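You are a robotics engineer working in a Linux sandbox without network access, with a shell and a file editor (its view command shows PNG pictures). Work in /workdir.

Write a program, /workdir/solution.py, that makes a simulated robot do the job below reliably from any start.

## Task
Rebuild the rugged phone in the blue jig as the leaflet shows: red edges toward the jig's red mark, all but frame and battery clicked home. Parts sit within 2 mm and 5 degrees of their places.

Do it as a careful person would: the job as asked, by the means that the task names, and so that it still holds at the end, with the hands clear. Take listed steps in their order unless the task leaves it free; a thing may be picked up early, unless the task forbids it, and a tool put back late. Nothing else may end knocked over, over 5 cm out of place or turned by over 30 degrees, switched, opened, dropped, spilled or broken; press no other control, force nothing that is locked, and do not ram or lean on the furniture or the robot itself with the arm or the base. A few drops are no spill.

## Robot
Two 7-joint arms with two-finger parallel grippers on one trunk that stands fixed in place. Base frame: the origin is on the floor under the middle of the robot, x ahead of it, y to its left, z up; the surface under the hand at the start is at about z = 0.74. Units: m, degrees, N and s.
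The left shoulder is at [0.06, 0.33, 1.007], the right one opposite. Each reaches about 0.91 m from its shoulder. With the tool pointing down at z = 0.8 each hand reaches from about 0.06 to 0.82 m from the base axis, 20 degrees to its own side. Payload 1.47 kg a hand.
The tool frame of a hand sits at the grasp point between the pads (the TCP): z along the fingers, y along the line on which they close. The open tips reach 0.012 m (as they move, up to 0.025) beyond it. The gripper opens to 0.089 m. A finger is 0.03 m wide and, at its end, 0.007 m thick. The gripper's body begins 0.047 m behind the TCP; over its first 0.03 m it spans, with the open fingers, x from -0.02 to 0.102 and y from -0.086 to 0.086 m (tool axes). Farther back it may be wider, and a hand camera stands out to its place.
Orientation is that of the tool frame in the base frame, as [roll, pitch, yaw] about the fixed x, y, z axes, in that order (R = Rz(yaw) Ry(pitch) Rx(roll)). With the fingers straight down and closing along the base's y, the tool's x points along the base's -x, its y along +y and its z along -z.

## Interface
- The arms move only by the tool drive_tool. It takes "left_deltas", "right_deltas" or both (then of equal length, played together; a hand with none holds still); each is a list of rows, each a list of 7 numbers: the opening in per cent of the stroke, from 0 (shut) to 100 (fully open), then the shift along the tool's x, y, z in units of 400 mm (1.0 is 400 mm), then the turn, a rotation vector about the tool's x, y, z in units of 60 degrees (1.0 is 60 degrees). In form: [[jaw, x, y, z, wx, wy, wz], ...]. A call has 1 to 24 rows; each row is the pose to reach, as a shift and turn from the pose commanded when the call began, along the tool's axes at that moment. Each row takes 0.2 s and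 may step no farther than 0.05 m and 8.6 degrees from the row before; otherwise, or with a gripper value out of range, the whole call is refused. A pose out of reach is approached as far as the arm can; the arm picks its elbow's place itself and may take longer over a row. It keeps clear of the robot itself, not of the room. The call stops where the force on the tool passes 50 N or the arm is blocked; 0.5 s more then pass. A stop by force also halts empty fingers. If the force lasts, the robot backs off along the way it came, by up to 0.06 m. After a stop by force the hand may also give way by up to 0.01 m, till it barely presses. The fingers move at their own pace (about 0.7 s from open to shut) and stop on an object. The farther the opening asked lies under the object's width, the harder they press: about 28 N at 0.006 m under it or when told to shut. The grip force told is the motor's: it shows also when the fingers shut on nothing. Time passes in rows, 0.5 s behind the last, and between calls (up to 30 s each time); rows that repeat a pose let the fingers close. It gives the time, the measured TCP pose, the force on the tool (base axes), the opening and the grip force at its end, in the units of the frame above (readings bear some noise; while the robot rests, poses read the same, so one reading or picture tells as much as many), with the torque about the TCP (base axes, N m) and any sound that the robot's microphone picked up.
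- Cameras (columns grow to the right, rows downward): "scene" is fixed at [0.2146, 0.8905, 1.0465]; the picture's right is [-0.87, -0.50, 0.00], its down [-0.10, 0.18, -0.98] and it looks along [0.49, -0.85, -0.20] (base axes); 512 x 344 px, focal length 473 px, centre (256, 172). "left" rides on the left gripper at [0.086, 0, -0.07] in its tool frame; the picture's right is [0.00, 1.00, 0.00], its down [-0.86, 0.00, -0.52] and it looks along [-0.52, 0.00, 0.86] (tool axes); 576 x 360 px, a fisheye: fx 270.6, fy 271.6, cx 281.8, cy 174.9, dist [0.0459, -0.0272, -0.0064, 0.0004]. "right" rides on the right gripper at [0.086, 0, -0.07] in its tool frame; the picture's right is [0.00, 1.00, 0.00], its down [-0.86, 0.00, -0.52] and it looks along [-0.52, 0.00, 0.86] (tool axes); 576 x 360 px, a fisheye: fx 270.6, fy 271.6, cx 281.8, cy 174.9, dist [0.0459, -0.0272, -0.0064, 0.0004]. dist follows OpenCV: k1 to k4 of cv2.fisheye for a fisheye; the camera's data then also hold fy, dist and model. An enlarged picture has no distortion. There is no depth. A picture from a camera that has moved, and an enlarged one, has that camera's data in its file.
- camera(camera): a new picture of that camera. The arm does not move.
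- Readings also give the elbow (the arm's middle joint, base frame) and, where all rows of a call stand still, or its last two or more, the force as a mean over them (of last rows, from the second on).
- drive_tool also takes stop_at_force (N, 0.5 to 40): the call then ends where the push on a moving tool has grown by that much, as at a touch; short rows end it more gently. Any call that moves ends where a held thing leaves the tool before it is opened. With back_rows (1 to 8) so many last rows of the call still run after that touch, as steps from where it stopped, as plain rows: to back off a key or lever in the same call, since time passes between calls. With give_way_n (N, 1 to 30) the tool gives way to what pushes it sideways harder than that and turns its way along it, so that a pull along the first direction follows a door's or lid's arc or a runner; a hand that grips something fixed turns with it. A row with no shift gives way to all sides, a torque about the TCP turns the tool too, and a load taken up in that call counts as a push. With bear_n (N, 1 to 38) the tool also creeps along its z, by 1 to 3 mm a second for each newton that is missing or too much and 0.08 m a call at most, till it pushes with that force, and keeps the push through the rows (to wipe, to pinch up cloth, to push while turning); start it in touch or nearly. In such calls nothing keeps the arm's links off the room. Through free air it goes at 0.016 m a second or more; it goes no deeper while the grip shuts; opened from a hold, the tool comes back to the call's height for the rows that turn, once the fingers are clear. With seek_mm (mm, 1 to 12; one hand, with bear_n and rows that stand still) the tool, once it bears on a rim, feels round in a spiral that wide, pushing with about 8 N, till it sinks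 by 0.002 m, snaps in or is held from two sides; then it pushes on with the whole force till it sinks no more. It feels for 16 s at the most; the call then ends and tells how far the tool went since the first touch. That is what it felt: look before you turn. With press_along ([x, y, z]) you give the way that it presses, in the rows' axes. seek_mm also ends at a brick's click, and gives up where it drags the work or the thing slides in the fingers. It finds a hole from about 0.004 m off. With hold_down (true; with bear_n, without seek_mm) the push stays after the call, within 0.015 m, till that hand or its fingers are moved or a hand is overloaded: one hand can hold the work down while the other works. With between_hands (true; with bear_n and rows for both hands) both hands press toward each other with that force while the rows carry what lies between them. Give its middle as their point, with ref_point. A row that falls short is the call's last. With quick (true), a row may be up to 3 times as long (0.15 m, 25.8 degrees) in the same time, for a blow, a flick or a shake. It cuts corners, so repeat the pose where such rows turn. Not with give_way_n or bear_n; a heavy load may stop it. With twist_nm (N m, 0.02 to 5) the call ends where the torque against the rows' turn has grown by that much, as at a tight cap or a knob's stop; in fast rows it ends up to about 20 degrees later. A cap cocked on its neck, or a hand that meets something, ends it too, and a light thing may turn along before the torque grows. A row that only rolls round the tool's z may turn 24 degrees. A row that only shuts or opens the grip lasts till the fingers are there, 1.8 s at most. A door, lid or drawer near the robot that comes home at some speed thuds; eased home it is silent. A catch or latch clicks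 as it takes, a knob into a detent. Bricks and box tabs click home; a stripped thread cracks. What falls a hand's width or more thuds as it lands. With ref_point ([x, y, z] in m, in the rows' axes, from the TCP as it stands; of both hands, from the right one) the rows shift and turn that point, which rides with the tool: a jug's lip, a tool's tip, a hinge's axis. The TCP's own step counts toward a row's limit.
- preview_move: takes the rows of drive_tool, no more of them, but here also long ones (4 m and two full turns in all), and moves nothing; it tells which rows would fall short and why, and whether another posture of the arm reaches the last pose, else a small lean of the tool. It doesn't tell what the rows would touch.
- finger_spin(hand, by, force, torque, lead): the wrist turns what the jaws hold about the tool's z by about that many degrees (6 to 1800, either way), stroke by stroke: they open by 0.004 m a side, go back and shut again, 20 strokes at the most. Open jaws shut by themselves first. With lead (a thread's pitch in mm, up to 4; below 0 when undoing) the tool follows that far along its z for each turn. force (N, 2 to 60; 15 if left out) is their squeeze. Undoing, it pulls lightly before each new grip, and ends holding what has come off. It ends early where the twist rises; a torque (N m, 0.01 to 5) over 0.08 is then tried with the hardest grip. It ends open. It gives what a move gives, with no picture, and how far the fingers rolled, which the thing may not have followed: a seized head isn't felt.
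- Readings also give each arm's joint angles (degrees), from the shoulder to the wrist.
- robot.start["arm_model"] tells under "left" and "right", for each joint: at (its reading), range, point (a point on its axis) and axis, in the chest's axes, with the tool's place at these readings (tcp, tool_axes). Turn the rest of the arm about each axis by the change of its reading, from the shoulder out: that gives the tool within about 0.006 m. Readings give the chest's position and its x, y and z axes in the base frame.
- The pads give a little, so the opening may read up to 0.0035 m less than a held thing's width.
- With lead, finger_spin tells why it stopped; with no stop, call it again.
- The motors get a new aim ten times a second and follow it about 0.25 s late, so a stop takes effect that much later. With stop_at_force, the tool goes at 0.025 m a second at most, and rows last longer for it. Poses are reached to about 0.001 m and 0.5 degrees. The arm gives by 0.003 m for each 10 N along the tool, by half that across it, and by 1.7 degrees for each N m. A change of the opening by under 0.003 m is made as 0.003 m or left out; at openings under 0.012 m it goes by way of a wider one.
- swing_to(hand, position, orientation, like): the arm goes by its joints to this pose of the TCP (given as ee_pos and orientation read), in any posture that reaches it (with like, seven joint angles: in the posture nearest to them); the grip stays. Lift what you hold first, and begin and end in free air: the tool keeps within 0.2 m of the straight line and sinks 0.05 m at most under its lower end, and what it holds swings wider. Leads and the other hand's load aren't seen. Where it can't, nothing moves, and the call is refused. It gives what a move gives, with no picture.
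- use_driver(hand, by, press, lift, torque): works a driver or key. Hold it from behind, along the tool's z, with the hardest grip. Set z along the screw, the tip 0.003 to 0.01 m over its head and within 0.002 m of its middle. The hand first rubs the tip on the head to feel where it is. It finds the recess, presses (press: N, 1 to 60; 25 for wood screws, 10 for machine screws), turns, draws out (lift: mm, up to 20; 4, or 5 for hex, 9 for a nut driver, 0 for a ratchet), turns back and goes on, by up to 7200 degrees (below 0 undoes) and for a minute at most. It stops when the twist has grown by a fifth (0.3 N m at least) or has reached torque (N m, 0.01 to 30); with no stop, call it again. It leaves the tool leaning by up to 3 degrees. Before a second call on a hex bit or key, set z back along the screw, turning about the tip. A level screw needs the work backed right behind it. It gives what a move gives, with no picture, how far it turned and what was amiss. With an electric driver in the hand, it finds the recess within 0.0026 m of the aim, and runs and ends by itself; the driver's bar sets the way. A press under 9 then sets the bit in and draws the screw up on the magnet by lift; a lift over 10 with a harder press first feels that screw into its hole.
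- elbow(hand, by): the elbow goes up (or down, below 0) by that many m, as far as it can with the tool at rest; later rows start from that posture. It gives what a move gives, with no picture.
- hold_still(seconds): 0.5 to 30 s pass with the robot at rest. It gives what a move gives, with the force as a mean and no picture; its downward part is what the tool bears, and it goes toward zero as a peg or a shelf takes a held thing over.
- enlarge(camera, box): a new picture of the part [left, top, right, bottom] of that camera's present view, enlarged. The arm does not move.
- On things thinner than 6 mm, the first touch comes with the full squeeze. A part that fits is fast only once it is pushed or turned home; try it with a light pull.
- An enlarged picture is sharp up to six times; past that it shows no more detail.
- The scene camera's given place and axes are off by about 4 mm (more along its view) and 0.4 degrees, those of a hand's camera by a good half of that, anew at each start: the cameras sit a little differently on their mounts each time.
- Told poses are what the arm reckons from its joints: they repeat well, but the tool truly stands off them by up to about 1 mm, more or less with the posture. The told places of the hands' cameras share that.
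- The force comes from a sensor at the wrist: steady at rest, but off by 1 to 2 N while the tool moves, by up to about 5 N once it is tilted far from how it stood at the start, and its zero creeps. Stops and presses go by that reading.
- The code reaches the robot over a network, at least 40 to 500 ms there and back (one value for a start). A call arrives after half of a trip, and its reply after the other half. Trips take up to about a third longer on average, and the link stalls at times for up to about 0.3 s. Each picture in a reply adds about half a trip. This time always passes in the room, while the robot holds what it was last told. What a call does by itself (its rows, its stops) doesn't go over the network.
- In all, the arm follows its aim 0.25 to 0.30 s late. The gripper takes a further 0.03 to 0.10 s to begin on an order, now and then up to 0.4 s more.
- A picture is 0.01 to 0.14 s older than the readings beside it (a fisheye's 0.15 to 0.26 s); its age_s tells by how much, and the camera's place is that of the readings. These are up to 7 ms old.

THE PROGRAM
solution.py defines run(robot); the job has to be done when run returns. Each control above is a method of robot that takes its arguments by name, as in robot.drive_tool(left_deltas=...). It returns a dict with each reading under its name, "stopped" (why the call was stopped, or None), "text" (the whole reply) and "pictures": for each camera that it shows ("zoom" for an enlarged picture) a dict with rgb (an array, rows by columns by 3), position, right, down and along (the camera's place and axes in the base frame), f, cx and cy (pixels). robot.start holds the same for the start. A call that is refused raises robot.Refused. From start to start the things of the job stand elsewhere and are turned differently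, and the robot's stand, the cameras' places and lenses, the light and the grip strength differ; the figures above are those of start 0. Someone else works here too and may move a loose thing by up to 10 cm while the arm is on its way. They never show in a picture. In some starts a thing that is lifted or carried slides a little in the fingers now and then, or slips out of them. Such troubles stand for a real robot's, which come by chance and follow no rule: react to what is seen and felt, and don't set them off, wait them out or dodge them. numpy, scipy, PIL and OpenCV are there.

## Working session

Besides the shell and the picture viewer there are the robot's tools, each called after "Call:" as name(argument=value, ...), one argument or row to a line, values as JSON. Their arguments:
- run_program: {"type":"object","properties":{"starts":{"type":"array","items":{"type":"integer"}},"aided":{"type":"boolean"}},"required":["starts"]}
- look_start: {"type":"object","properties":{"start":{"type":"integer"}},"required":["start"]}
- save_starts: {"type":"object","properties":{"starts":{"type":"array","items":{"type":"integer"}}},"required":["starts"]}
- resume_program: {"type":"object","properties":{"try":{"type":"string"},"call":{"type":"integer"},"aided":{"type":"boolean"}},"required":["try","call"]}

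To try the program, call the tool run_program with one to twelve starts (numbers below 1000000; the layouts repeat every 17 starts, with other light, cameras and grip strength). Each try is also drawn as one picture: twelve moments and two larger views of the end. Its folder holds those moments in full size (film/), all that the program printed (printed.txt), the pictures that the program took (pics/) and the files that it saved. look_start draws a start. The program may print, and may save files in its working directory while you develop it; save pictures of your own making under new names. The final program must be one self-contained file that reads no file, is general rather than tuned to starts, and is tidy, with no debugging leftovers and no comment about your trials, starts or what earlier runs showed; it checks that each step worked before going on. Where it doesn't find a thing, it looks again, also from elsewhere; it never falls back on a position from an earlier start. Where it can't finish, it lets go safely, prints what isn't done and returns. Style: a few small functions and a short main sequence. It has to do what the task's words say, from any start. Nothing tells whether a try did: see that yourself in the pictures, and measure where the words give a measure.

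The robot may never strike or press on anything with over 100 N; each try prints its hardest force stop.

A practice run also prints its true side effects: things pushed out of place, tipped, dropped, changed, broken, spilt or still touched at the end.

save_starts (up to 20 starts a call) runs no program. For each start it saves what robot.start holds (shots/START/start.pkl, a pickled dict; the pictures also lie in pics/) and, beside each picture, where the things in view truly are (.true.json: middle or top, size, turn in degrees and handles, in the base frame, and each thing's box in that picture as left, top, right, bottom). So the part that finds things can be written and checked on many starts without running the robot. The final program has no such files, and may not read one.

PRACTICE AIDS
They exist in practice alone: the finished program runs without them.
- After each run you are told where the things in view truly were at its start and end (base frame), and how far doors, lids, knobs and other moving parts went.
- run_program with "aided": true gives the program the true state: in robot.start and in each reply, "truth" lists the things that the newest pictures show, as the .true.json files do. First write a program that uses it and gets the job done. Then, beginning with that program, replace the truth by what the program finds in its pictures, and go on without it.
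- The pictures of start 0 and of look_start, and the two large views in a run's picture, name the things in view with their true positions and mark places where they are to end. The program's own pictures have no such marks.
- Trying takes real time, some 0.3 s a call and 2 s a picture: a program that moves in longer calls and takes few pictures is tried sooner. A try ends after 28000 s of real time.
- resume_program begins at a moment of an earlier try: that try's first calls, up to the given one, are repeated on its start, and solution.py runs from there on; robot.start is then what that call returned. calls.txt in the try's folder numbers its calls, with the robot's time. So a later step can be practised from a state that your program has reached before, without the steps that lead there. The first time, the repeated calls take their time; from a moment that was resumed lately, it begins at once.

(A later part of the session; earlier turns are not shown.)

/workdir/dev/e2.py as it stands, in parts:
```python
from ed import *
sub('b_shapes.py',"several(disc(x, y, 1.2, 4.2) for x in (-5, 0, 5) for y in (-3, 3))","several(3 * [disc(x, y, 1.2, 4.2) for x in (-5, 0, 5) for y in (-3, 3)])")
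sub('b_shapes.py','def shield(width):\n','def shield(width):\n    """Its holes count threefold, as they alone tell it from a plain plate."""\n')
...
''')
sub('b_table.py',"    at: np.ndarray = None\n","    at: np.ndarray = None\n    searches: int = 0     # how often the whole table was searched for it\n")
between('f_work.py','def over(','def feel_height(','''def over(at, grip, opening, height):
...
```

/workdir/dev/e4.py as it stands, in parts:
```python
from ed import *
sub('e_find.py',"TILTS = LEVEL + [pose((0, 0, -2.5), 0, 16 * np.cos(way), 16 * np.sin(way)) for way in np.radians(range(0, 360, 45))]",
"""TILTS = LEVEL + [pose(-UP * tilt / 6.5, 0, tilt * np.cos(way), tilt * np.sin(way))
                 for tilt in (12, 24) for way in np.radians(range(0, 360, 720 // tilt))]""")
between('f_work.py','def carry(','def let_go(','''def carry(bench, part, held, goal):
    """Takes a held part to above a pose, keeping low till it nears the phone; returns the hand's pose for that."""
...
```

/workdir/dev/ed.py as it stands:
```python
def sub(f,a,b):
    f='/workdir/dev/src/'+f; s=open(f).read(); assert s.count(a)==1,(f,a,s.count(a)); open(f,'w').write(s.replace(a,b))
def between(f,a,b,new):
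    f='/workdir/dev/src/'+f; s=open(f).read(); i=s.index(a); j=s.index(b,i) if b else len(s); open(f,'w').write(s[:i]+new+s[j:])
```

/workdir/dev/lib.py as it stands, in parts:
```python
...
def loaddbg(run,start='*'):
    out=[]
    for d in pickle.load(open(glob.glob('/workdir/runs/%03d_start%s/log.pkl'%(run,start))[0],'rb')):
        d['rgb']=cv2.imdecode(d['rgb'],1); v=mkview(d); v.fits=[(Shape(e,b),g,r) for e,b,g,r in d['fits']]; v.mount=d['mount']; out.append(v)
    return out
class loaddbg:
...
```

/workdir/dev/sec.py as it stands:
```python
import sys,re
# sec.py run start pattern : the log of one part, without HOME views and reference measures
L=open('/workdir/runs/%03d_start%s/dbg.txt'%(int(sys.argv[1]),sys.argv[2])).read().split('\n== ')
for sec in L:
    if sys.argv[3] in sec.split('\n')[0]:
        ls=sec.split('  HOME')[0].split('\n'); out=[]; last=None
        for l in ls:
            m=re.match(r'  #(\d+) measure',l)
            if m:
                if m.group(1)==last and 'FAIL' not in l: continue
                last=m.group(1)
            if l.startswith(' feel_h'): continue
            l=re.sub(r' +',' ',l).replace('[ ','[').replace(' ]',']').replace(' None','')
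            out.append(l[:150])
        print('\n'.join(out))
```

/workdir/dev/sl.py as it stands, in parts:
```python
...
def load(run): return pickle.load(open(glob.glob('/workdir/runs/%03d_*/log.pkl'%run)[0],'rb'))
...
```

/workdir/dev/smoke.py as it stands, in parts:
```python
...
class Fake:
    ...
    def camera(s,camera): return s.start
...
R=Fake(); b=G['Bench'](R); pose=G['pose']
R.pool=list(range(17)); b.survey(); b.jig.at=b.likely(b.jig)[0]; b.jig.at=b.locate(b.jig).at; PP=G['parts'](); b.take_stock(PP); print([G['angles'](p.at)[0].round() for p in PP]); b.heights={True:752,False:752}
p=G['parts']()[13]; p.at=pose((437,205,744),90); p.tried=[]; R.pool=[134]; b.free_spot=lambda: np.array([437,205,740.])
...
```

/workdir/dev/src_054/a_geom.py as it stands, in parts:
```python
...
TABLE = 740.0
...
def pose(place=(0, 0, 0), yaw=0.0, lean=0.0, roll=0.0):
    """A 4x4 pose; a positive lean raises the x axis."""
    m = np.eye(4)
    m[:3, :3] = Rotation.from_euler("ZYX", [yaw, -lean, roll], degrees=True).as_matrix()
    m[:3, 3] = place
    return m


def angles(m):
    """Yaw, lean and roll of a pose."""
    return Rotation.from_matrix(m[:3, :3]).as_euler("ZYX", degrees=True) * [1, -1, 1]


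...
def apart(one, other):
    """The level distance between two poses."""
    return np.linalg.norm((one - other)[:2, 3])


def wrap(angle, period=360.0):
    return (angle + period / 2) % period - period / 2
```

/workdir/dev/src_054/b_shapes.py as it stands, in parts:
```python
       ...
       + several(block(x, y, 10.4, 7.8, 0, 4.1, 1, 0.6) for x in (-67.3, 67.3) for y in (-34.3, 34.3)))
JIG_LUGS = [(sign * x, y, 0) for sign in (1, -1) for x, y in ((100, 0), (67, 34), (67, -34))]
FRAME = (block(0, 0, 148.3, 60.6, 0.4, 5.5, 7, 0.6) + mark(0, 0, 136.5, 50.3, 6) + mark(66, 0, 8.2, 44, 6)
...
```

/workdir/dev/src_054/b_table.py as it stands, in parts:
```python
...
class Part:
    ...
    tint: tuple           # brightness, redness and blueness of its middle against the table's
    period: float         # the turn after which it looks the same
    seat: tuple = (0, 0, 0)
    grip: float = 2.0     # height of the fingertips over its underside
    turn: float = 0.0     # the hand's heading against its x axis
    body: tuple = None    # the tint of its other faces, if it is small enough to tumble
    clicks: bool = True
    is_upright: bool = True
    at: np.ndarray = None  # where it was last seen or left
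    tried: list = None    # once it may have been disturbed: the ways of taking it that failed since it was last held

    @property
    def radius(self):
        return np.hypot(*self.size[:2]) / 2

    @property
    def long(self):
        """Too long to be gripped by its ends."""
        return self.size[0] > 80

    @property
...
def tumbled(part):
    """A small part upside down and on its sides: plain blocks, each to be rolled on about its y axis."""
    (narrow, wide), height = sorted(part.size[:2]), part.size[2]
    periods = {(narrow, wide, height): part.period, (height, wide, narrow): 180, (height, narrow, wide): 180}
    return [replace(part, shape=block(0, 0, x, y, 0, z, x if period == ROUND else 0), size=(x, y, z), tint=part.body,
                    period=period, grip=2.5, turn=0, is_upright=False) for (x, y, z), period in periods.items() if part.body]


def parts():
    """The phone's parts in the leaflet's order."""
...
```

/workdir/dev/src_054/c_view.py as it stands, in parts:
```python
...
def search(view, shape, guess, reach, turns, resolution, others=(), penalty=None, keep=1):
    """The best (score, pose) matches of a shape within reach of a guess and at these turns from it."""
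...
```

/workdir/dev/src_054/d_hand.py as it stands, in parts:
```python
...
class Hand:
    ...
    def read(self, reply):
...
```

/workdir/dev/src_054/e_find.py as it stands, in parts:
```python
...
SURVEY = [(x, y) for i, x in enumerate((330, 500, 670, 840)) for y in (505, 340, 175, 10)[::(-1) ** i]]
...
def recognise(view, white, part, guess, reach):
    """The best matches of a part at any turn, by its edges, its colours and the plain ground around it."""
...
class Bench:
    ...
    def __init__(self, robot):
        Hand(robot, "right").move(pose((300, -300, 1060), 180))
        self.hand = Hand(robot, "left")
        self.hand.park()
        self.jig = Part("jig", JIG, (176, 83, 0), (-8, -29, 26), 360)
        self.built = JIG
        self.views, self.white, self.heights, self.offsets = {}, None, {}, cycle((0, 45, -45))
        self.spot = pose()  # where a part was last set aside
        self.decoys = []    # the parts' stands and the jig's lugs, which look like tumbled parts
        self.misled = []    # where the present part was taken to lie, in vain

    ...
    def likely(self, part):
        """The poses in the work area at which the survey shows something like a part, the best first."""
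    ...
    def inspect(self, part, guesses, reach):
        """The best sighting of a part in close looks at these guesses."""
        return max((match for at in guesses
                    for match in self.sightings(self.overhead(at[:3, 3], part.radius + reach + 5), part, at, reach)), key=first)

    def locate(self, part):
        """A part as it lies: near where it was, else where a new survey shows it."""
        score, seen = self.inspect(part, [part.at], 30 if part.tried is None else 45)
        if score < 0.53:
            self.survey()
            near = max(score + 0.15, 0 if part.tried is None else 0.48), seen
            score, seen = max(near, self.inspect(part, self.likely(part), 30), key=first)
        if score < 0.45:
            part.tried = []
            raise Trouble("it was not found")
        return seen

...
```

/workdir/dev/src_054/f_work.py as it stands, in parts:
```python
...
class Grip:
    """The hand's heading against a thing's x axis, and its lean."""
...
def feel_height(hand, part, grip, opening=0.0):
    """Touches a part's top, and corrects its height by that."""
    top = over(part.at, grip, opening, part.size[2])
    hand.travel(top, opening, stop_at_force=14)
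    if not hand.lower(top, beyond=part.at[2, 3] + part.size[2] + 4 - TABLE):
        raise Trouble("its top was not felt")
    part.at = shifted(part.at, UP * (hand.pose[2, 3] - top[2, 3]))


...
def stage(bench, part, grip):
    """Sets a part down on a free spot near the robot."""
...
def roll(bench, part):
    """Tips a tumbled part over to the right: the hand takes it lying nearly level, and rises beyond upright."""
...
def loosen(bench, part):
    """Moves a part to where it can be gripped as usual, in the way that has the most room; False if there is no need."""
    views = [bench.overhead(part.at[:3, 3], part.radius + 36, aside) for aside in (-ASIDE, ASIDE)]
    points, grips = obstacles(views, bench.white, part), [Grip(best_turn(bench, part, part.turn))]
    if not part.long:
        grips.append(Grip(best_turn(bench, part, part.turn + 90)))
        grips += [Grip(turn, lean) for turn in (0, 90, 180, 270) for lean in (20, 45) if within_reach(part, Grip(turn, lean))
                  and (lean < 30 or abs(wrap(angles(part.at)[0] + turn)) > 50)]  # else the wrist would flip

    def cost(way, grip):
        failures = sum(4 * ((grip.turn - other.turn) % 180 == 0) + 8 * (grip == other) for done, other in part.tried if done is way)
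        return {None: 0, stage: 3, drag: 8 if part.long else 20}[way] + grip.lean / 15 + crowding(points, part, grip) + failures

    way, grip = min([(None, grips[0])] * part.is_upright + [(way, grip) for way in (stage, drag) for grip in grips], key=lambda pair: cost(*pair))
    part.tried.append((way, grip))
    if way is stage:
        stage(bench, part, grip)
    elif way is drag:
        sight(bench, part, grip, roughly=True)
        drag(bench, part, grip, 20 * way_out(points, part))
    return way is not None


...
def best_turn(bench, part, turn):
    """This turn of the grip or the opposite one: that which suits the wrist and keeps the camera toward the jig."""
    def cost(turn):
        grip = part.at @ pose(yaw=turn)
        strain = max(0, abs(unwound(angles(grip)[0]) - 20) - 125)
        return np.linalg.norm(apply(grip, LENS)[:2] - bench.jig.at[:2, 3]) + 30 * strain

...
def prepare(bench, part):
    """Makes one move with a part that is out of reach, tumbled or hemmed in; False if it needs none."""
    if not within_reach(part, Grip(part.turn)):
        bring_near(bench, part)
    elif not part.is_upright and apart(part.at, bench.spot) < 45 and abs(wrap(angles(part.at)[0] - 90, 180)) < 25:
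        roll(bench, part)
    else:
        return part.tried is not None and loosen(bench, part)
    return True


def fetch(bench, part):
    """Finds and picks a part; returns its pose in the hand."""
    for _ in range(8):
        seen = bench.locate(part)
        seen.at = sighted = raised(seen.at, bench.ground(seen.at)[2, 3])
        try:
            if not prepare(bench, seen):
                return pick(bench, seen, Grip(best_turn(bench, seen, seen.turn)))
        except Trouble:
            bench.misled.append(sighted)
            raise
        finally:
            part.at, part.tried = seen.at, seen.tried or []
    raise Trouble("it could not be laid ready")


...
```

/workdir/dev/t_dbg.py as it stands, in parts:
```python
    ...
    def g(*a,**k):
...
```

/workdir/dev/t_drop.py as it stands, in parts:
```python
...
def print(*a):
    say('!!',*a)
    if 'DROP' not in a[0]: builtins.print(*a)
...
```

```bash
cd /workdir/dev; python3 sec.py 54 11 'finger sensor' | grep -A26 'held \[-16.25' | cut -c1-170;  echo; python3 sec.py 54 8 'large shield' | grep 'LOCATED\|TRUE\|!!\|DROP\|stage\|roll\|drag\|measure\|held\|^ z' | sed -n 40,75p | cut -c1-110
```

```text
 held [-16.25 0. -23.26 -180. 65. -0.] w12.9 F [-2.06 -0.09 1.03] before [-2.17 0.01 0.94]
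 t2282 [443.3 267.8 768.3 -94.4 -14.7 0.2] F [-1.2 0.2 0.] w12.9 touch
 parked [-49. -30. 30. 131. 15. 77. -26.]
 rec #214 -0.40 [474. 324. 740. 86.] | -0.40 [457. 308. 740. 86.]
 rec #214 F13x13 -0.42 [466. 254. 740. 86.] | -0.42 [457. 309. 740. 86.]
 rec #214 F4x13 -0.42 [476. 247. 740. 122.] | -0.42 [476. 291. 740. 56.]
 TRUE tilt 90 [0.339, 0.264, 0.747]
 rec all 0.56 [340. 264. 751. 123.]
 rec #231 0.33 [338. 264. 751. 123.] | -0.09 [344. 262. 751. 123.]
 rec #231 F13x13 0.33 [338. 263. 751. 123.] | -0.23 [344. 262. 751. 123.]
 rec #231 F4x13 0.54 [340. 263. 751. 127.] | -0.31 [329. 262. 751. -156.]
 LOCATED TUMBLED (4.5, 13, 13) [476. 247. 740. 122.]
 loosen finger sensor t2345 J [-29. -82. 39. 166. 50. 64. -23.]
 rec #232 F4x13 -0.42 [473. 243. 744. 153.] | -1.00 [473. 243. 744. 153.]
 rec #233 F4x13 -0.42 [479. 243. 744. 126.] | -1.00 [473. 243. 744. 131.]
 stereo #233 0 0 0 0 0 | 0 0 0 0 | 0 0 0 0
 stage finger sensor t2350 J [-61. -44. 59. 142. 60. 43. -38.] Grip(turn=0, lean=0.0)
 pick finger sensor t2352 J [-52. -53. 50. 151. 59. 48. -39.] Grip(turn=0, lean=0.0)
 t2370 [476.2 247.1 764.8 122. -0.1 -0.] F [-1.3 0.3 0.4] w0.0 touch
 z 727.70
 #235 measure FAILED 0.02 0.00
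!! finger sensor: it does not lie loose where it was seen
 parked [-50. -30. 30. 130. 15. 77. -26.]
 rec #236 -0.39 [485. 202. 728. 122.] | -0.39 [517. 205. 728. 122.]
 rec #236 F13x13 -0.40 [512. 250. 728. 122.] | -0.41 [505. 282. 728. 122.]
 rec #236 F4x13 -0.40 [510. 285. 728. -179.] | -0.40 [516. 248. 728. 175.]
 rec all 0.39 [340. 262. 751. 90.]

 TRUE tilt 90 [0.436, 0.236, 0.75]
 LOCATED TUMBLED (4.2, 18, 20) [436. 236. 740. 138.]
 stage large shield t1829 J [-37. -40. 43. 151. 42. 35. -24.] Grip(turn=180, lean=20)
 z 739.82
 #220 measure [436.41 235.56 739.82 138.35 -0.02 -0.] d [-0.08 -0.11 0. 0.15] 0.73 0.90
 held [-12.73 0. -27.16 180. 20. -0.] w17.9 F [0.3 -0.24 -0.29] before [0.25 -0.11 -0.27]
 TRUE tilt 90 [0.46, 0.31, 0.75]
 LOCATED TUMBLED (4.2, 18, 20) [461. 309. 740. 138.]
 stage large shield t1886 J [-37. -29. 32. 148. 36. 30. -31.] Grip(turn=180, lean=20)
 z 740.02
 #225 measure [460.74 308.81 740.01 138.41 0.01 0.] d [-0.1 0.41 -0.01 0.19] 0.79 1.00
 held [-13.22 0. -26.69 180. 20. -0.] w17.9 F [0.09 -0.08 -0.2] before [0.04 -0.17 -0.16]
 TRUE tilt 90 [0.425, 0.205, 0.75]
 LOCATED TUMBLED (4.2, 18, 20) [425. 204. 740. 138.]
 stage large shield t1944 J [-35. -44. 46. 152. 44. 36. -20.] Grip(turn=180, lean=20)
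 z 740.02
 #230 measure [424.55 203.64 740.02 138.43 0.01 0.] d [-0.07 0.67 -0.01 0.2] 0.76 1.00
 held [-13.61 0. -26.2 180. 20. -0.] w17.9 F [0.19 -0.28 -0.34] before [0.13 -0.21 -0.34]
 TRUE tilt 90 [0.46, 0.291, 0.75]
 LOCATED TUMBLED (4.2, 18, 20) [461. 290. 740. 138.]
 stage large shield t2001 J [-37. -30. 35. 148. 37. 30. -29.] Grip(turn=180, lean=20)
 z 739.92
 TRUE tilt 90 [0.46, 0.29, 0.75]
 #235 measure [460.45 289.53 739.92 138.33 0.01 0.] d [-0.32 0.59 -0. 0.08] 0.80 1.00
 held [-13.65 0. -26.62 180. 20. -0.] w17.9 F [0.1 -0.15 -0.46] before [0.08 -0.24 -0.25]
 TRUE tilt 90 [0.428, 0.208, 0.75]
 LOCATED TUMBLED (4.2, 18, 20) [428. 207. 740. 138.]
 stage large shield t2058 J [-35. -43. 46. 151. 44. 36. -21.] Grip(turn=180, lean=20)
 z 740.12
 TRUE tilt 90 [0.429, 0.208, 0.75]
 #240 measure [428.96 206.89 740.12 138.52 0. 0.] d [-0.49 -0.48 -0.01 0.25] 0.75 0.99
 held [-13.14 0. -26.92 180. 20. -0.] w17.9 F [0.19 -0.09 -0.43] before [0.25 -0.12 -0.37]
 TRUE tilt 90 [0.46, 0.287, 0.75]
 LOCATED TUMBLED (4.2, 18, 20) [461. 287. 740. 138.]
 stage large shield t2114 J [-37. -30. 36. 148. 36. 30. -28.] Grip(turn=180, lean=20)
 z 740.22
```

```bash
cd /workdir/dev; cat > nov.py <<'E'
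# offline: raw candidates (score, form, before, distance to truth, to nearest home) for the near looks and surveys of handled parts
from lib import *
import sys,re,glob,collections
P={p.name:p for p in parts()}
out=[]
for d in sorted(glob.glob('/workdir/runs/05[34]_start*'))[int(sys.argv[1])::2]:
    run,st=int(d.split('/')[-1][:3]),d.split('start')[1]; L=loaddbg(run,st)
    mount=L.L[30]['mount']; F={}
    for spot,v in zip(SURVEY,L[0:16]): v.camera=v.camera@mount; F[spot]=v
    white=np.median([np.median(v.image,axis=(0,1)) for v in F.values()],axis=0)
    txt=open(d+'/dbg.txt').read()
    jig=[float(x) for x in re.search(r'fit \[(.*?)\]',txt).group(1).split()]
    homes=[]
    for s in txt.split('\n== install ')[2:]:
        m=re.search(r'rec #\d+ -?[\d.]+ \[(.*?)\]',s)
        if m: homes.append([float(x) for x in m.group(1).split()][:2])
    homes=np.array(homes)
    def before(f,at):
        spot=min(F,key=lambda s:np.hypot(*(at[:2,3]-s)))
        return recognise(F[spot],white,f,at,6)[0][0]
    def cands(v,p,g,reach,c):
        R=[]
        for k,f in enumerate([p]+tumbled(p)):
            for s,at in recognise(v,white,f,g,reach):
                if s>0.05 and at[0,3]<jig[0]+272: R.append((k,f.size,s,before(f,at),np.hypot(*(at[:2,3]-c[:2])),np.hypot(*(homes-at[:2,3]).T).min(),at[:2,3]))
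        return R
    done=set(); ns=0
    for s in txt.split('\n== install ')[2:]:
        name=s.split(' t')[0] if not s.startswith('thick') else 'thick battery'; name=[n for n in P if s.startswith(n)][0]; p=P[name]
        if not p.body: continue
        for blk in s.split('LOCATED')[:-1]:
            m=re.search(r'rec #(\d+) -?[\d.]+ \[(.*?)\]',blk.split('parked')[-1]) if 'parked' in blk else None
            if not m: continue
            i=int(m.group(1)); t=next((L.L[j]['true'] for j in range(i,min(i+20,len(L))) if 'true' in L.L[j] and L.L[j]['true']['name']==name),None)
            if t is None: continue
            c=np.array(t['centre'])*1000; key=(name,tuple(np.round(c/4)),round(t['tilt']/15))
            if key in done: continue
            done.add(key); v=L[i]; z=float(m.group(2).split()[2])
            ray=v.camera[:3,2]; g=v.camera[:3,3]+ray*(z-v.camera[2,3])/ray[2]
            if z<737: continue
            rec=dict(run=run,st=st,i=i,name=name,t=t,jig=jig,near=cands(v,p,pose(g,90),45,c),far=None)
            if 'rec all' in blk.split('parked')[-1]:
                rec['far']=[]
                for v in L[i+1:i+17]:
                    ray=v.camera[:3,2]; g=v.camera[:3,3]+ray*(751-v.camera[2,3])/ray[2]
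                    if g[0]-90<jig[0]+272: rec['far']+=cands(v,p,pose(g,90),90,c)
            out.append(rec)
    print(d,len(out),flush=True)
    pickle.dump(out,open('/tmp/nov%s.pkl'%sys.argv[1],'wb'))
E
export OMP_NUM_THREADS=1 OPENBLAS_NUM_THREADS=1; (python3 nov.py 0 > /tmp/n0.txt 2>&1 & python3 nov.py 1 > /tmp/n1.txt 2>&1 ; wait); tail -n 3 /tmp/n0.txt /tmp/n1.txt
```

```text
Still running in the background as job /tmp/bash_jobs.1000/e63e0fd122b4 (pid 14579).
```

```bash
tail -n 2 /tmp/n0.txt /tmp/n1.txt; cat /tmp/bash_jobs.1000/e63e0fd122b4/rc 2>/dev/null; pgrep -af nov.py
```

```text
==> /tmp/n0.txt <==
/workdir/runs/054_start6 204
/workdir/runs/054_start8 232

==> /tmp/n1.txt <==
/workdir/runs/054_start7 185
/workdir/runs/054_start9 208
0
```

```bash
cd /workdir/dev; cat > nov2.py <<'E'
import pickle,numpy as np,collections
R=pickle.load(open('/tmp/nov0.pkl','rb'))+pickle.load(open('/tmp/nov1.pkl','rb'))
LUGS=[(s*x,y) for s in (1,-1) for x,y in ((100,0),(67,34),(67,-34))]
R=[r for r in R if not (r['run']==53 and r['st']=='14' and r['i']>171)]
def score(c,r,mode,a=0.25,k=1.0,thin=0.0):
    f,size,s,b,d,h,xy=c
    if mode=='old':
        lug=min(np.hypot(xy[0]-(r['jig'][0]-y),xy[1]-(r['jig'][1]+x)) for x,y in LUGS)
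        return s if f==0 else 0.8*s-0.24*((h<6)+(lug<6))
    v=s*(0.8 if f else 1)-k*max(0,b-a)-0.24*(h<6)
    return v-thin*(f>0 and size[0]<size[1]/3)
def best(C,r,true,*m,**kw): return max([score(c,r,*m,**kw) for c in C if (c[4]<5 if true else c[4]>9)],default=-0.4)
def run(mode,bonus=0.15,floor=0,show=False,**kw):
    ok=n=sv=0; bad=[]
    for r in R:
        tn,fn=best(r['near'],r,1,mode,**kw),best(r['near'],r,0,mode,**kw)
        if max(tn,fn)>=0.53: good=tn>fn; tf=ff=None
        else:
            sv+=1
            tf,ff=(best(r['far'],r,1,mode,**kw),best(r['far'],r,0,mode,**kw)) if r['far'] else (-1,-1)
            near=max(max(tn,fn)+bonus,floor)
            good=(tn>fn) if near>=max(tf,ff) else tf>ff
        n+=1; ok+=good
        if not good: bad.append('%d_%s #%d %s tilt%d near %.2f/%.2f far %s'%(r['run'],r['st'],r['i'],r['name'],r['t']['tilt'],tn,fn,'%.2f/%.2f'%(tf,ff) if tf is not None else '-'))
    print(mode,bonus,floor,kw,'ok',ok,'/',n,'surveys',sv)
    if show: print('\n'.join(bad))
run('old',floor=0.48,show=True); run('old')
for a,k in ((0.25,1),(0.2,0.7),(0.3,1),(0.15,0.5),(0.3,1.5)):
    for thin in (0,0.08):
        run('new',a=a,k=k,thin=thin)
for b in (0.05,0.1,0.2): run('new',bonus=b)
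run('new',show=True)
E
python3 nov2.py
```

```text
old 0.15 0.48 {} ok 407 / 439 surveys 61
53_0 #179 loudspeaker tilt180 near -0.40/0.64 far -
53_13 #116 main camera tilt180 near -0.40/0.65 far -
53_13 #163 main camera tilt0 near 0.18/0.37 far -1.00/-1.00
54_11 #68 earpiece tilt0 near -0.40/0.11 far -1.00/-1.00
54_11 #162 lens cover tilt169 near -0.40/0.29 far 0.47/0.54
54_11 #188 lens cover tilt180 near -0.40/0.24 far -1.00/-1.00
54_14 #114 main camera tilt90 near -0.40/0.34 far 0.36/0.45
54_16 #41 wide camera tilt0 near 0.18/0.32 far -1.00/-1.00
54_4 #248 lens cover tilt18 near -0.40/0.39 far -1.00/-1.00
54_6 #40 wide camera tilt0 near -0.40/0.20 far -1.00/-1.00
54_8 #60 earpiece tilt180 near -0.40/0.13 far -0.40/0.42
54_8 #107 main camera tilt180 near -0.40/0.64 far -
54_8 #160 large shield tilt0 near -0.40/0.31 far 0.41/0.45
54_8 #190 large shield tilt90 near -0.40/0.39 far 0.52/0.44
53_1 #45 wide camera tilt90 near -0.40/0.19 far 0.40/0.35
53_1 #279 card hatch tilt9 near -0.40/0.34 far -1.00/-1.00
53_1 #283 card hatch tilt0 near -0.40/0.30 far -1.00/-1.00
53_14 #171 vibration motor tilt90 near -0.40/0.31 far 0.38/0.34
53_2 #61 wide camera tilt180 near -0.40/0.65 far -
53_2 #81 earpiece tilt180 near 0.08/0.45 far 0.52/0.42
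53_6 #41 wide camera tilt28 near 0.11/0.30 far -0.40/0.36
53_6 #119 wide camera tilt24 near -0.40/0.22 far -0.40/0.37
53_6 #371 lens cover tilt0 near -0.40/0.78 far -
53_8 #57 wide camera tilt90 near -0.40/0.19 far 0.40/0.52
53_8 #117 earpiece tilt180 near -0.40/-0.07 far -1.00/-1.00
54_12 #62 wide camera tilt180 near -0.40/0.61 far -
54_12 #316 card hatch tilt0 near -0.40/0.29 far -1.00/-1.00
54_2 #65 main camera tilt180 near -0.40/0.44 far -1.00/-1.00
54_5 #87 earpiece tilt90 near -0.40/0.18 far -1.00/-1.00
54_5 #235 card hatch tilt0 near -0.40/0.26 far -1.00/-1.00
54_9 #41 wide camera tilt0 near -0.40/0.25 far -1.00/-1.00
54_9 #195 large shield tilt41 near 0.30/0.16 far -0.40/0.50
old 0.15 0 {} ok 408 / 439 surveys 61
new 0.15 0 {'a': 0.25, 'k': 1, 'thin': 0} ok 405 / 439 surveys 67
new 0.15 0 {'a': 0.25, 'k': 1, 'thin': 0.08} ok 406 / 439 surveys 69
new 0.15 0 {'a': 0.2, 'k': 0.7, 'thin': 0} ok 405 / 439 surveys 67
new 0.15 0 {'a': 0.2, 'k': 0.7, 'thin': 0.08} ok 406 / 439 surveys 69
new 0.15 0 {'a': 0.3, 'k': 1, 'thin': 0} ok 404 / 439 surveys 67
new 0.15 0 {'a': 0.3, 'k': 1, 'thin': 0.08} ok 406 / 439 surveys 69
new 0.15 0 {'a': 0.15, 'k': 0.5, 'thin': 0} ok 406 / 439 surveys 68
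new 0.15 0 {'a': 0.15, 'k': 0.5, 'thin': 0.08} ok 407 / 439 surveys 70
new 0.15 0 {'a': 0.3, 'k': 1.5, 'thin': 0} ok 404 / 439 surveys 67
new 0.15 0 {'a': 0.3, 'k': 1.5, 'thin': 0.08} ok 406 / 439 surveys 69
new 0.05 0 {} ok 407 / 439 surveys 67
new 0.1 0 {} ok 406 / 439 surveys 67
new 0.2 0 {} ok 405 / 439 surveys 67
new 0.15 0 {} ok 405 / 439 surveys 67
53_0 #179 loudspeaker tilt180 near -0.40/0.64 far -
53_13 #116 main camera tilt180 near -0.40/0.65 far -
53_13 #163 main camera tilt0 near 0.18/0.37 far -1.00/-1.00
53_13 #174 large shield tilt0 near 0.01/0.31 far -1.00/-1.00
54_11 #68 earpiece tilt0 near -0.40/0.11 far -1.00/-1.00
54_11 #162 lens cover tilt169 near -0.40/0.21 far 0.47/0.52
54_11 #188 lens cover tilt180 near -0.40/0.24 far -1.00/-1.00
54_14 #114 main camera tilt90 near -0.40/0.20 far 0.36/0.45
54_16 #41 wide camera tilt0 near 0.18/0.32 far -1.00/-1.00
54_16 #108 vibration motor tilt0 near -0.01/0.16 far -1.00/-1.00
54_4 #248 lens cover tilt18 near -0.40/0.33 far -1.00/-1.00
54_6 #40 wide camera tilt0 near -0.40/0.20 far -1.00/-1.00
54_6 #165 lens cover tilt0 near -0.05/0.31 far -1.00/-1.00
54_8 #60 earpiece tilt180 near -0.40/0.13 far -0.40/0.42
54_8 #107 main camera tilt180 near -0.40/0.64 far -
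54_8 #160 large shield tilt0 near -0.40/0.31 far 0.41/0.45
54_8 #190 large shield tilt90 near -0.40/0.39 far 0.52/0.44
53_1 #45 wide camera tilt90 near -0.40/0.30 far 0.40/0.29
53_1 #279 card hatch tilt9 near -0.40/0.34 far -1.00/-1.00
53_1 #283 card hatch tilt0 near -0.40/0.30 far -1.00/-1.00
53_14 #171 vibration motor tilt90 near -0.40/0.27 far 0.38/0.33
53_2 #61 wide camera tilt180 near -0.40/0.65 far -
53_2 #81 earpiece tilt180 near 0.08/0.45 far 0.52/0.42
53_6 #41 wide camera tilt28 near 0.11/0.30 far -0.40/0.30
53_6 #119 wide camera tilt24 near -0.40/0.22 far -0.40/0.29
53_6 #371 lens cover tilt0 near -0.40/0.66 far -
53_8 #57 wide camera tilt90 near -0.40/0.19 far 0.40/0.52
53_8 #117 earpiece tilt180 near -0.40/-0.09 far -1.00/-1.00
54_12 #62 wide camera tilt180 near -0.40/0.61 far -
54_12 #316 card hatch tilt0 near -0.40/0.29 far -1.00/-1.00
54_2 #65 main camera tilt180 near -0.40/0.32 far -1.00/-1.00
54_5 #87 earpiece tilt90 near -0.40/0.18 far -1.00/-1.00
54_5 #235 card hatch tilt0 near -0.40/0.26 far -1.00/-1.00
54_9 #41 wide camera tilt0 near -0.40/0.25 far -1.00/-1.00
```

```bash
cd /workdir/dev; python3 - <<'E'
import glob,re,collections
Z=collections.defaultdict(list)
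for f in glob.glob('/workdir/runs/04[0-9]_*/dbg.txt')+glob.glob('/workdir/runs/05*/dbg.txt'):
    if '053_start14' in f: continue
    for m in re.finditer(r' feel_height (.*?) t\d+.*\n(?:    t.*\n)*  z ([\d.]+)\n(?:  TRUE.*\n)?  #\d+ measure \[.*\n(?:    t.*\n)*  held',open(f).read()):
        Z[m.group(1)].append(float(m.group(2)))
for k,v in Z.items(): v.sort(); print(k,len(v),v[:5])
E
python3 sec.py 54 15 'lens cover' | grep 'LOCATED\|TRUE\|!!\|stage\|roll\|drag' | cut -c1-120 | sed 's/J \[.*\]//' | head -30
```

```text
screen frame 63 [738.4, 739.1, 739.2, 739.2, 739.3]
logic board 66 [740.22, 740.3, 740.3, 740.3, 740.5]
charging board 65 [740.1, 740.3, 740.3, 740.4, 740.4]
wide camera 93 [739.15, 739.32, 739.42, 739.55, 739.62]
earpiece 136 [739.25, 739.35, 739.52, 739.52, 739.55]
main camera 110 [739.65, 739.65, 739.65, 739.85, 739.9]
large shield 125 [739.15, 739.55, 739.75, 739.8, 739.82]
small shield 109 [739.25, 739.55, 739.65, 739.65, 739.65]
vibration motor 98 [738.95, 739.55, 739.55, 739.75, 739.82]
loudspeaker 88 [739.55, 739.75, 740.0, 740.05, 740.2]
thick battery 128 [739.5, 739.8, 739.8, 739.9, 739.9]
back shell 59 [738.5, 739.2, 739.5, 739.5, 739.6]
lens cover 110 [739.15, 739.25, 739.32, 739.4, 739.72]
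finger sensor 169 [738.95, 739.15, 739.15, 739.35, 739.35]
card hatch 110 [739.65, 739.75, 739.75, 740.1, 740.1]
 LOCATED upright [676. 398. 751. 81.]
!! lens cover: DROP
 TRUE tilt 0 [0.658, 0.382, 0.746]
 LOCATED upright [658. 381. 745. 83.]
 stage lens cover t1373  Grip(turn=180, lean=20)
 TRUE tilt 0 [0.423, 0.203, 0.742]
 LOCATED upright [422. 202. 740. 82.]
 stage lens cover t1448  Grip(turn=0, lean=20)
 TRUE tilt 0 [0.423, 0.204, 0.742]
 TRUE tilt 0 [0.454, 0.276, 0.742]
 LOCATED upright [453. 275. 740. 81.]
 stage lens cover t1514  Grip(turn=0, lean=20)
 TRUE tilt 0 [0.421, 0.205, 0.742]
 LOCATED upright [421. 203. 740. 80.]
 stage lens cover t1581  Grip(turn=180, lean=20)
 TRUE tilt 0 [0.454, 0.286, 0.742]
 LOCATED upright [454. 284. 740. 80.]
 stage lens cover t1648  Grip(turn=180, lean=20)
 TRUE tilt 0 [0.42, 0.204, 0.742]
 LOCATED upright [420. 202. 740. 79.]
 stage lens cover t1715  Grip(turn=0, lean=20)
 TRUE tilt 0 [0.421, 0.204, 0.742]
 TRUE tilt 0 [0.453, 0.284, 0.742]
 LOCATED upright [453. 283. 740. 78.]
 stage lens cover t1780  Grip(turn=0, lean=20)
 TRUE tilt 0 [0.453, 0.285, 0.742]
 TRUE tilt 0 [0.42, 0.205, 0.742]
 LOCATED upright [420. 204. 740. 77.]
 stage lens cover t1846  Grip(turn=0, lean=20)
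!! lens cover: it could not be laid ready
```

```bash
cd /workdir/dev; cat > /tmp/e.py <<'E'
import sys; sys.path.insert(0,'/workdir/dev')
from ed import *
f='f_work.py'
sub(f,'beyond=part.at[2, 3] + part.size[2] + 4 - TABLE','beyond=part.at[2, 3] + 4 - TABLE')
between(f,'    elif not part.is_upright and apart(','def fetch(','''    elif apart(part.at, bench.spot) > 45:
        return part.tried is not None and loosen(bench, part)
    elif part.is_upright:
        return False
    elif abs(wrap(angles(part.at)[0] - 90, 180)) < 25:
        roll(bench, part)
    else:
        stage(bench, part, Grip(best_turn(bench, part, 0)))
    return True


''')
sub(f,'''            bench.misled.append(sighted)
''','''            bench.misled, bench.spot = bench.misled + [sighted], pose()
''')
f='e_find.py'
sub(f,'''            near = max(score + 0.15, 0 if part.tried is None else 0.48), seen
            score, seen = max(near, self.inspect(part, self.likely(part), 30), key=first)
        if score < 0.45:
            part.tried = []
''','''            score, seen = max((score + 0.2, seen), self.inspect(part, self.likely(part), 30), key=first)
        if score < (0.45 if part.tried is None else 0.3):
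            part.tried = part.tried or []
''')
sub(f,'# where a part was last set aside','# where a part was set aside and has room')
sub('b_shapes.py','((100, 0), (67, 34), (67, -34))','((100, 0), (112, 0), (100, 11), (100, -11), (67, 34), (67, -34))')
E
python3 /tmp/e.py; python3 - <<'E'
import glob,re
Z=[]
for f in glob.glob('/workdir/runs/04[0-9]_*/dbg.txt')+glob.glob('/workdir/runs/05*/dbg.txt'):
    for m in re.finditer(r' drag (screen frame|back shell) t\d+.*\n feel_h.*\n(?:    t.*\n)*  z ([\d.]+)',open(f).read()): Z.append((float(m.group(2)),m.group(1)))
Z.sort(); print(len(Z),Z[:8])
Z=[]
for f in glob.glob('/workdir/runs/04[0-9]_*/dbg.txt')+glob.glob('/workdir/runs/05*/dbg.txt'):
    for m in re.finditer(r' feel_height (screen frame|back shell|thick battery) t\d+.*\n(?:    t.*\n)*  z ([\d.]+)',open(f).read()): Z.append((float(m.group(2)),m.group(1),f.split('/')[-2]))
Z.sort(); print(len(Z),Z[:8])
E
python3 sec.py 54 5 'screen frame' | grep -v 'parked\|rec #' | cut -c1-130 | head -48
```

```text
29 [(726.25, 'back shell'), (726.95, 'back shell'), (727.15, 'back shell'), (739.75, 'back shell'), (739.85, 'back shell'), (740.05, 'back shell'), (740.05, 'screen frame'), (740.15, 'back shell')]
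342 [(726.25, 'back shell', '049_start42'), (726.3, 'back shell', '040_start30'), (726.95, 'back shell', '049_start39'), (727.15, 'back shell', '054_start8'), (727.5, 'back shell', '049_start47'), (734.3, 'screen frame', '048_start3'), (734.5, 'screen frame', '054_start5'), (738.4, 'screen frame', '048_start13')]
install screen frame t91 J [-134. -23. 138. 113. 20. 50. -96.]
 LOCATED upright [694. 264. 740. 90.]
 pick screen frame t125 J [-113. 1. 120. 126. -12. 24. 16.] Grip(turn=180.0, lean=0.0)
 t140 [694.2 263.4 771.8 -90.2 -0.1 -0.2] F [-0.3 0. 0.7] w0.0 touch
 z 741.70
 #22 measure [693.56 264.18 741.85 89.34 0.05 -0.01] d [0.26 0.68 0.15 -0.58] 0.83 1.00
 held [0.4 0. -22.25 -180. -0. 0.] w59.9 F [-0.1 0. -1.] before [-0.06 0.15 -0.17]
 place screen frame t149 J [-148. -52. 143. 82. 34. 57. -103.]
 t154 [625.8 261.5 790.6 -90.1 -0. 0.1] F [-0.4 -0.1 -0.2] w52.4 the held thing left the tool; the commanded pose is now the measu
!! screen frame: the hand was stopped on its way
 TRUE tilt 0 [0.65, 0.262, 0.744]
 LOCATED upright [652. 262. 746. 91.]
 loosen screen frame t164 J [-59. -1. 66. 126. -8. 24. 14.]
 stereo #25 9006 0 0 0 0 | 0 0 0 0 | 0 0 0 0
 pick screen frame t169 J [-54. -2. 56. 127. 2. 23. -0.] Grip(turn=180.0, lean=0.0)
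 t185 [653.4 262.3 770.2 -89. -0. -0.1] F [-0.3 0.1 0.4] w0.0 touch
 z 740.10
 t196 [577.7 354.5 781.7 -90. -0.1 0.1] F [-0.1 0.2 0.1] w0.0 touch
 z 752.60
 heights {True: np.float64(753.5999999999999), False: np.float64(752.6000011116023)}
 #26 measure [651.07 263.26 740.28 89.84 0.04 0.] d [0.98 1.15 0.18 -0.88] 0.76 0.95
 t205 [652.3 262.9 772.2 -89.8 0.1 0.2] F [-0.2 0.2 0.3] w65.2 touch
!! screen frame: the fingers met something
 LOCATED upright [651. 263. 740. 89.]
 loosen screen frame t216 J [-58. -2. 65. 126. -6. 24. 13.]
 stereo #29 9061 0 0 0 0 | 0 0 0 0 | 0 0 0 0
 stage screen frame t221 J [-54. -2. 55. 127. 3. 23. -0.] Grip(turn=180.0, lean=0.0)
 pick screen frame t224 J [-28. -40. 40. 153. 36. 33. -14.] Grip(turn=180.0, lean=0.0)
 t242 [650.8 263.5 764.6 -91.1 0.2 -0.2] F [0.4 0.2 -0.1] w0.0 touch
 z 734.50
 TRUE tilt 0 [0.713, 0.24, 0.744]
 #31 measure FAILED 0.08 0.10
!! screen frame: it does not lie loose where it was seen
 rec all 0.75 [715. 241. 740. 95.]
 LOCATED upright [715. 241. 740. 94.]
 loosen screen frame t306 J [-80. -8. 89. 126. 7. 24. 6.]
 stereo #51 19959 50 0 50 0 | 53 0 46 0 | 40 0 41 0
 pick screen frame t311 J [-64. -3. 67. 127. 2. 23. 2.] Grip(turn=0.0, lean=0.0)
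 t327 [714.8 241. 770.3 93.6 -0.1 -0.1] F [-0.1 0.1 -0.4] w0.0 touch
 z 740.20
 #52 measure [714.51 241.96 740.32 93.49 0.01 -0.01] d [0.87 0.43 0.12 -0.22] 0.87 0.94
 t333 [715.4 242. 764.8 93.6 -0.2 -0.5] F [-1.2 0.2 3.7] w65.2 touch
 t337 [716.5 241.9 767.5 93.6 -0. -0.7] F [-0.1 0.2 4.5] w56.3 the held thing left the tool; the commanded pose is now the measure
!! screen frame: it was not gripped
 t338 [716.7 241.9 767.6 93.7 -0. -0.7] F [-0.1 0.4 0.3] w56.3 touch
 TRUE tilt 0 [0.718, 0.24, 0.744]
 LOCATED upright [719. 242. 740. 94.]
 loosen screen frame t352 J [-59. 1. 69. 125. -14. 25. 20.]
```

```bash
cd /workdir/dev; cat > /tmp/e.py <<'E'
import sys; sys.path.insert(0,'/workdir/dev')
from ed import *
sub('f_work.py','''    way, grip = min([(None, grips[0])] * part.is_upright + [(way, grip) for way in (stage, drag) for grip in grips], key=lambda pair: cost(*pair))
''','''    choices = [(None, grips[0])] * part.is_upright + [(way, grip) for way in (stage, drag) for grip in grips]
    way, grip = min(choices, key=lambda choice: cost(*choice))
''')
between('b_table.py','    at: np.ndarray = None','\n    @property','''    at: np.ndarray = None  # where it was last seen or left
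    tried: list = None     # None while it lies undisturbed, then the ways of taking it tried since it was last held
''')
E
python3 /tmp/e.py; ./mk.sh; sed -i 's/^R.pool=list(range(17)); b.survey/R.pool=list(range(17)); b.survey/' smoke.py; python3 smoke.py; awk 'length>135{print FILENAME": "FNR": "length}' ../solution.py; wc -l ../solution.py; grep -n -i 'debug\|trial\|TEST\|pickle\|open(\|truth\|print' ../solution.py; cp -r src src_055
```

```text
[np.float64(125.0), np.float64(89.0), np.float64(89.0), np.float64(96.0), np.float64(95.0), np.float64(94.0), np.float64(94.0), np.float64(95.0), np.float64(95.0), np.float64(93.0), np.float64(89.0), np.float64(152.0), np.float64(94.0), np.float64(94.0), np.float64(94.0)]
trouble it does not lie loose where it was seen
1065 ../solution.py
1050:            print(f"{part.name}: {trouble}")
1064:        print(f"Stopped: {trouble}. Not fitted: {', '.join(part.name for part in todo)}.")
```

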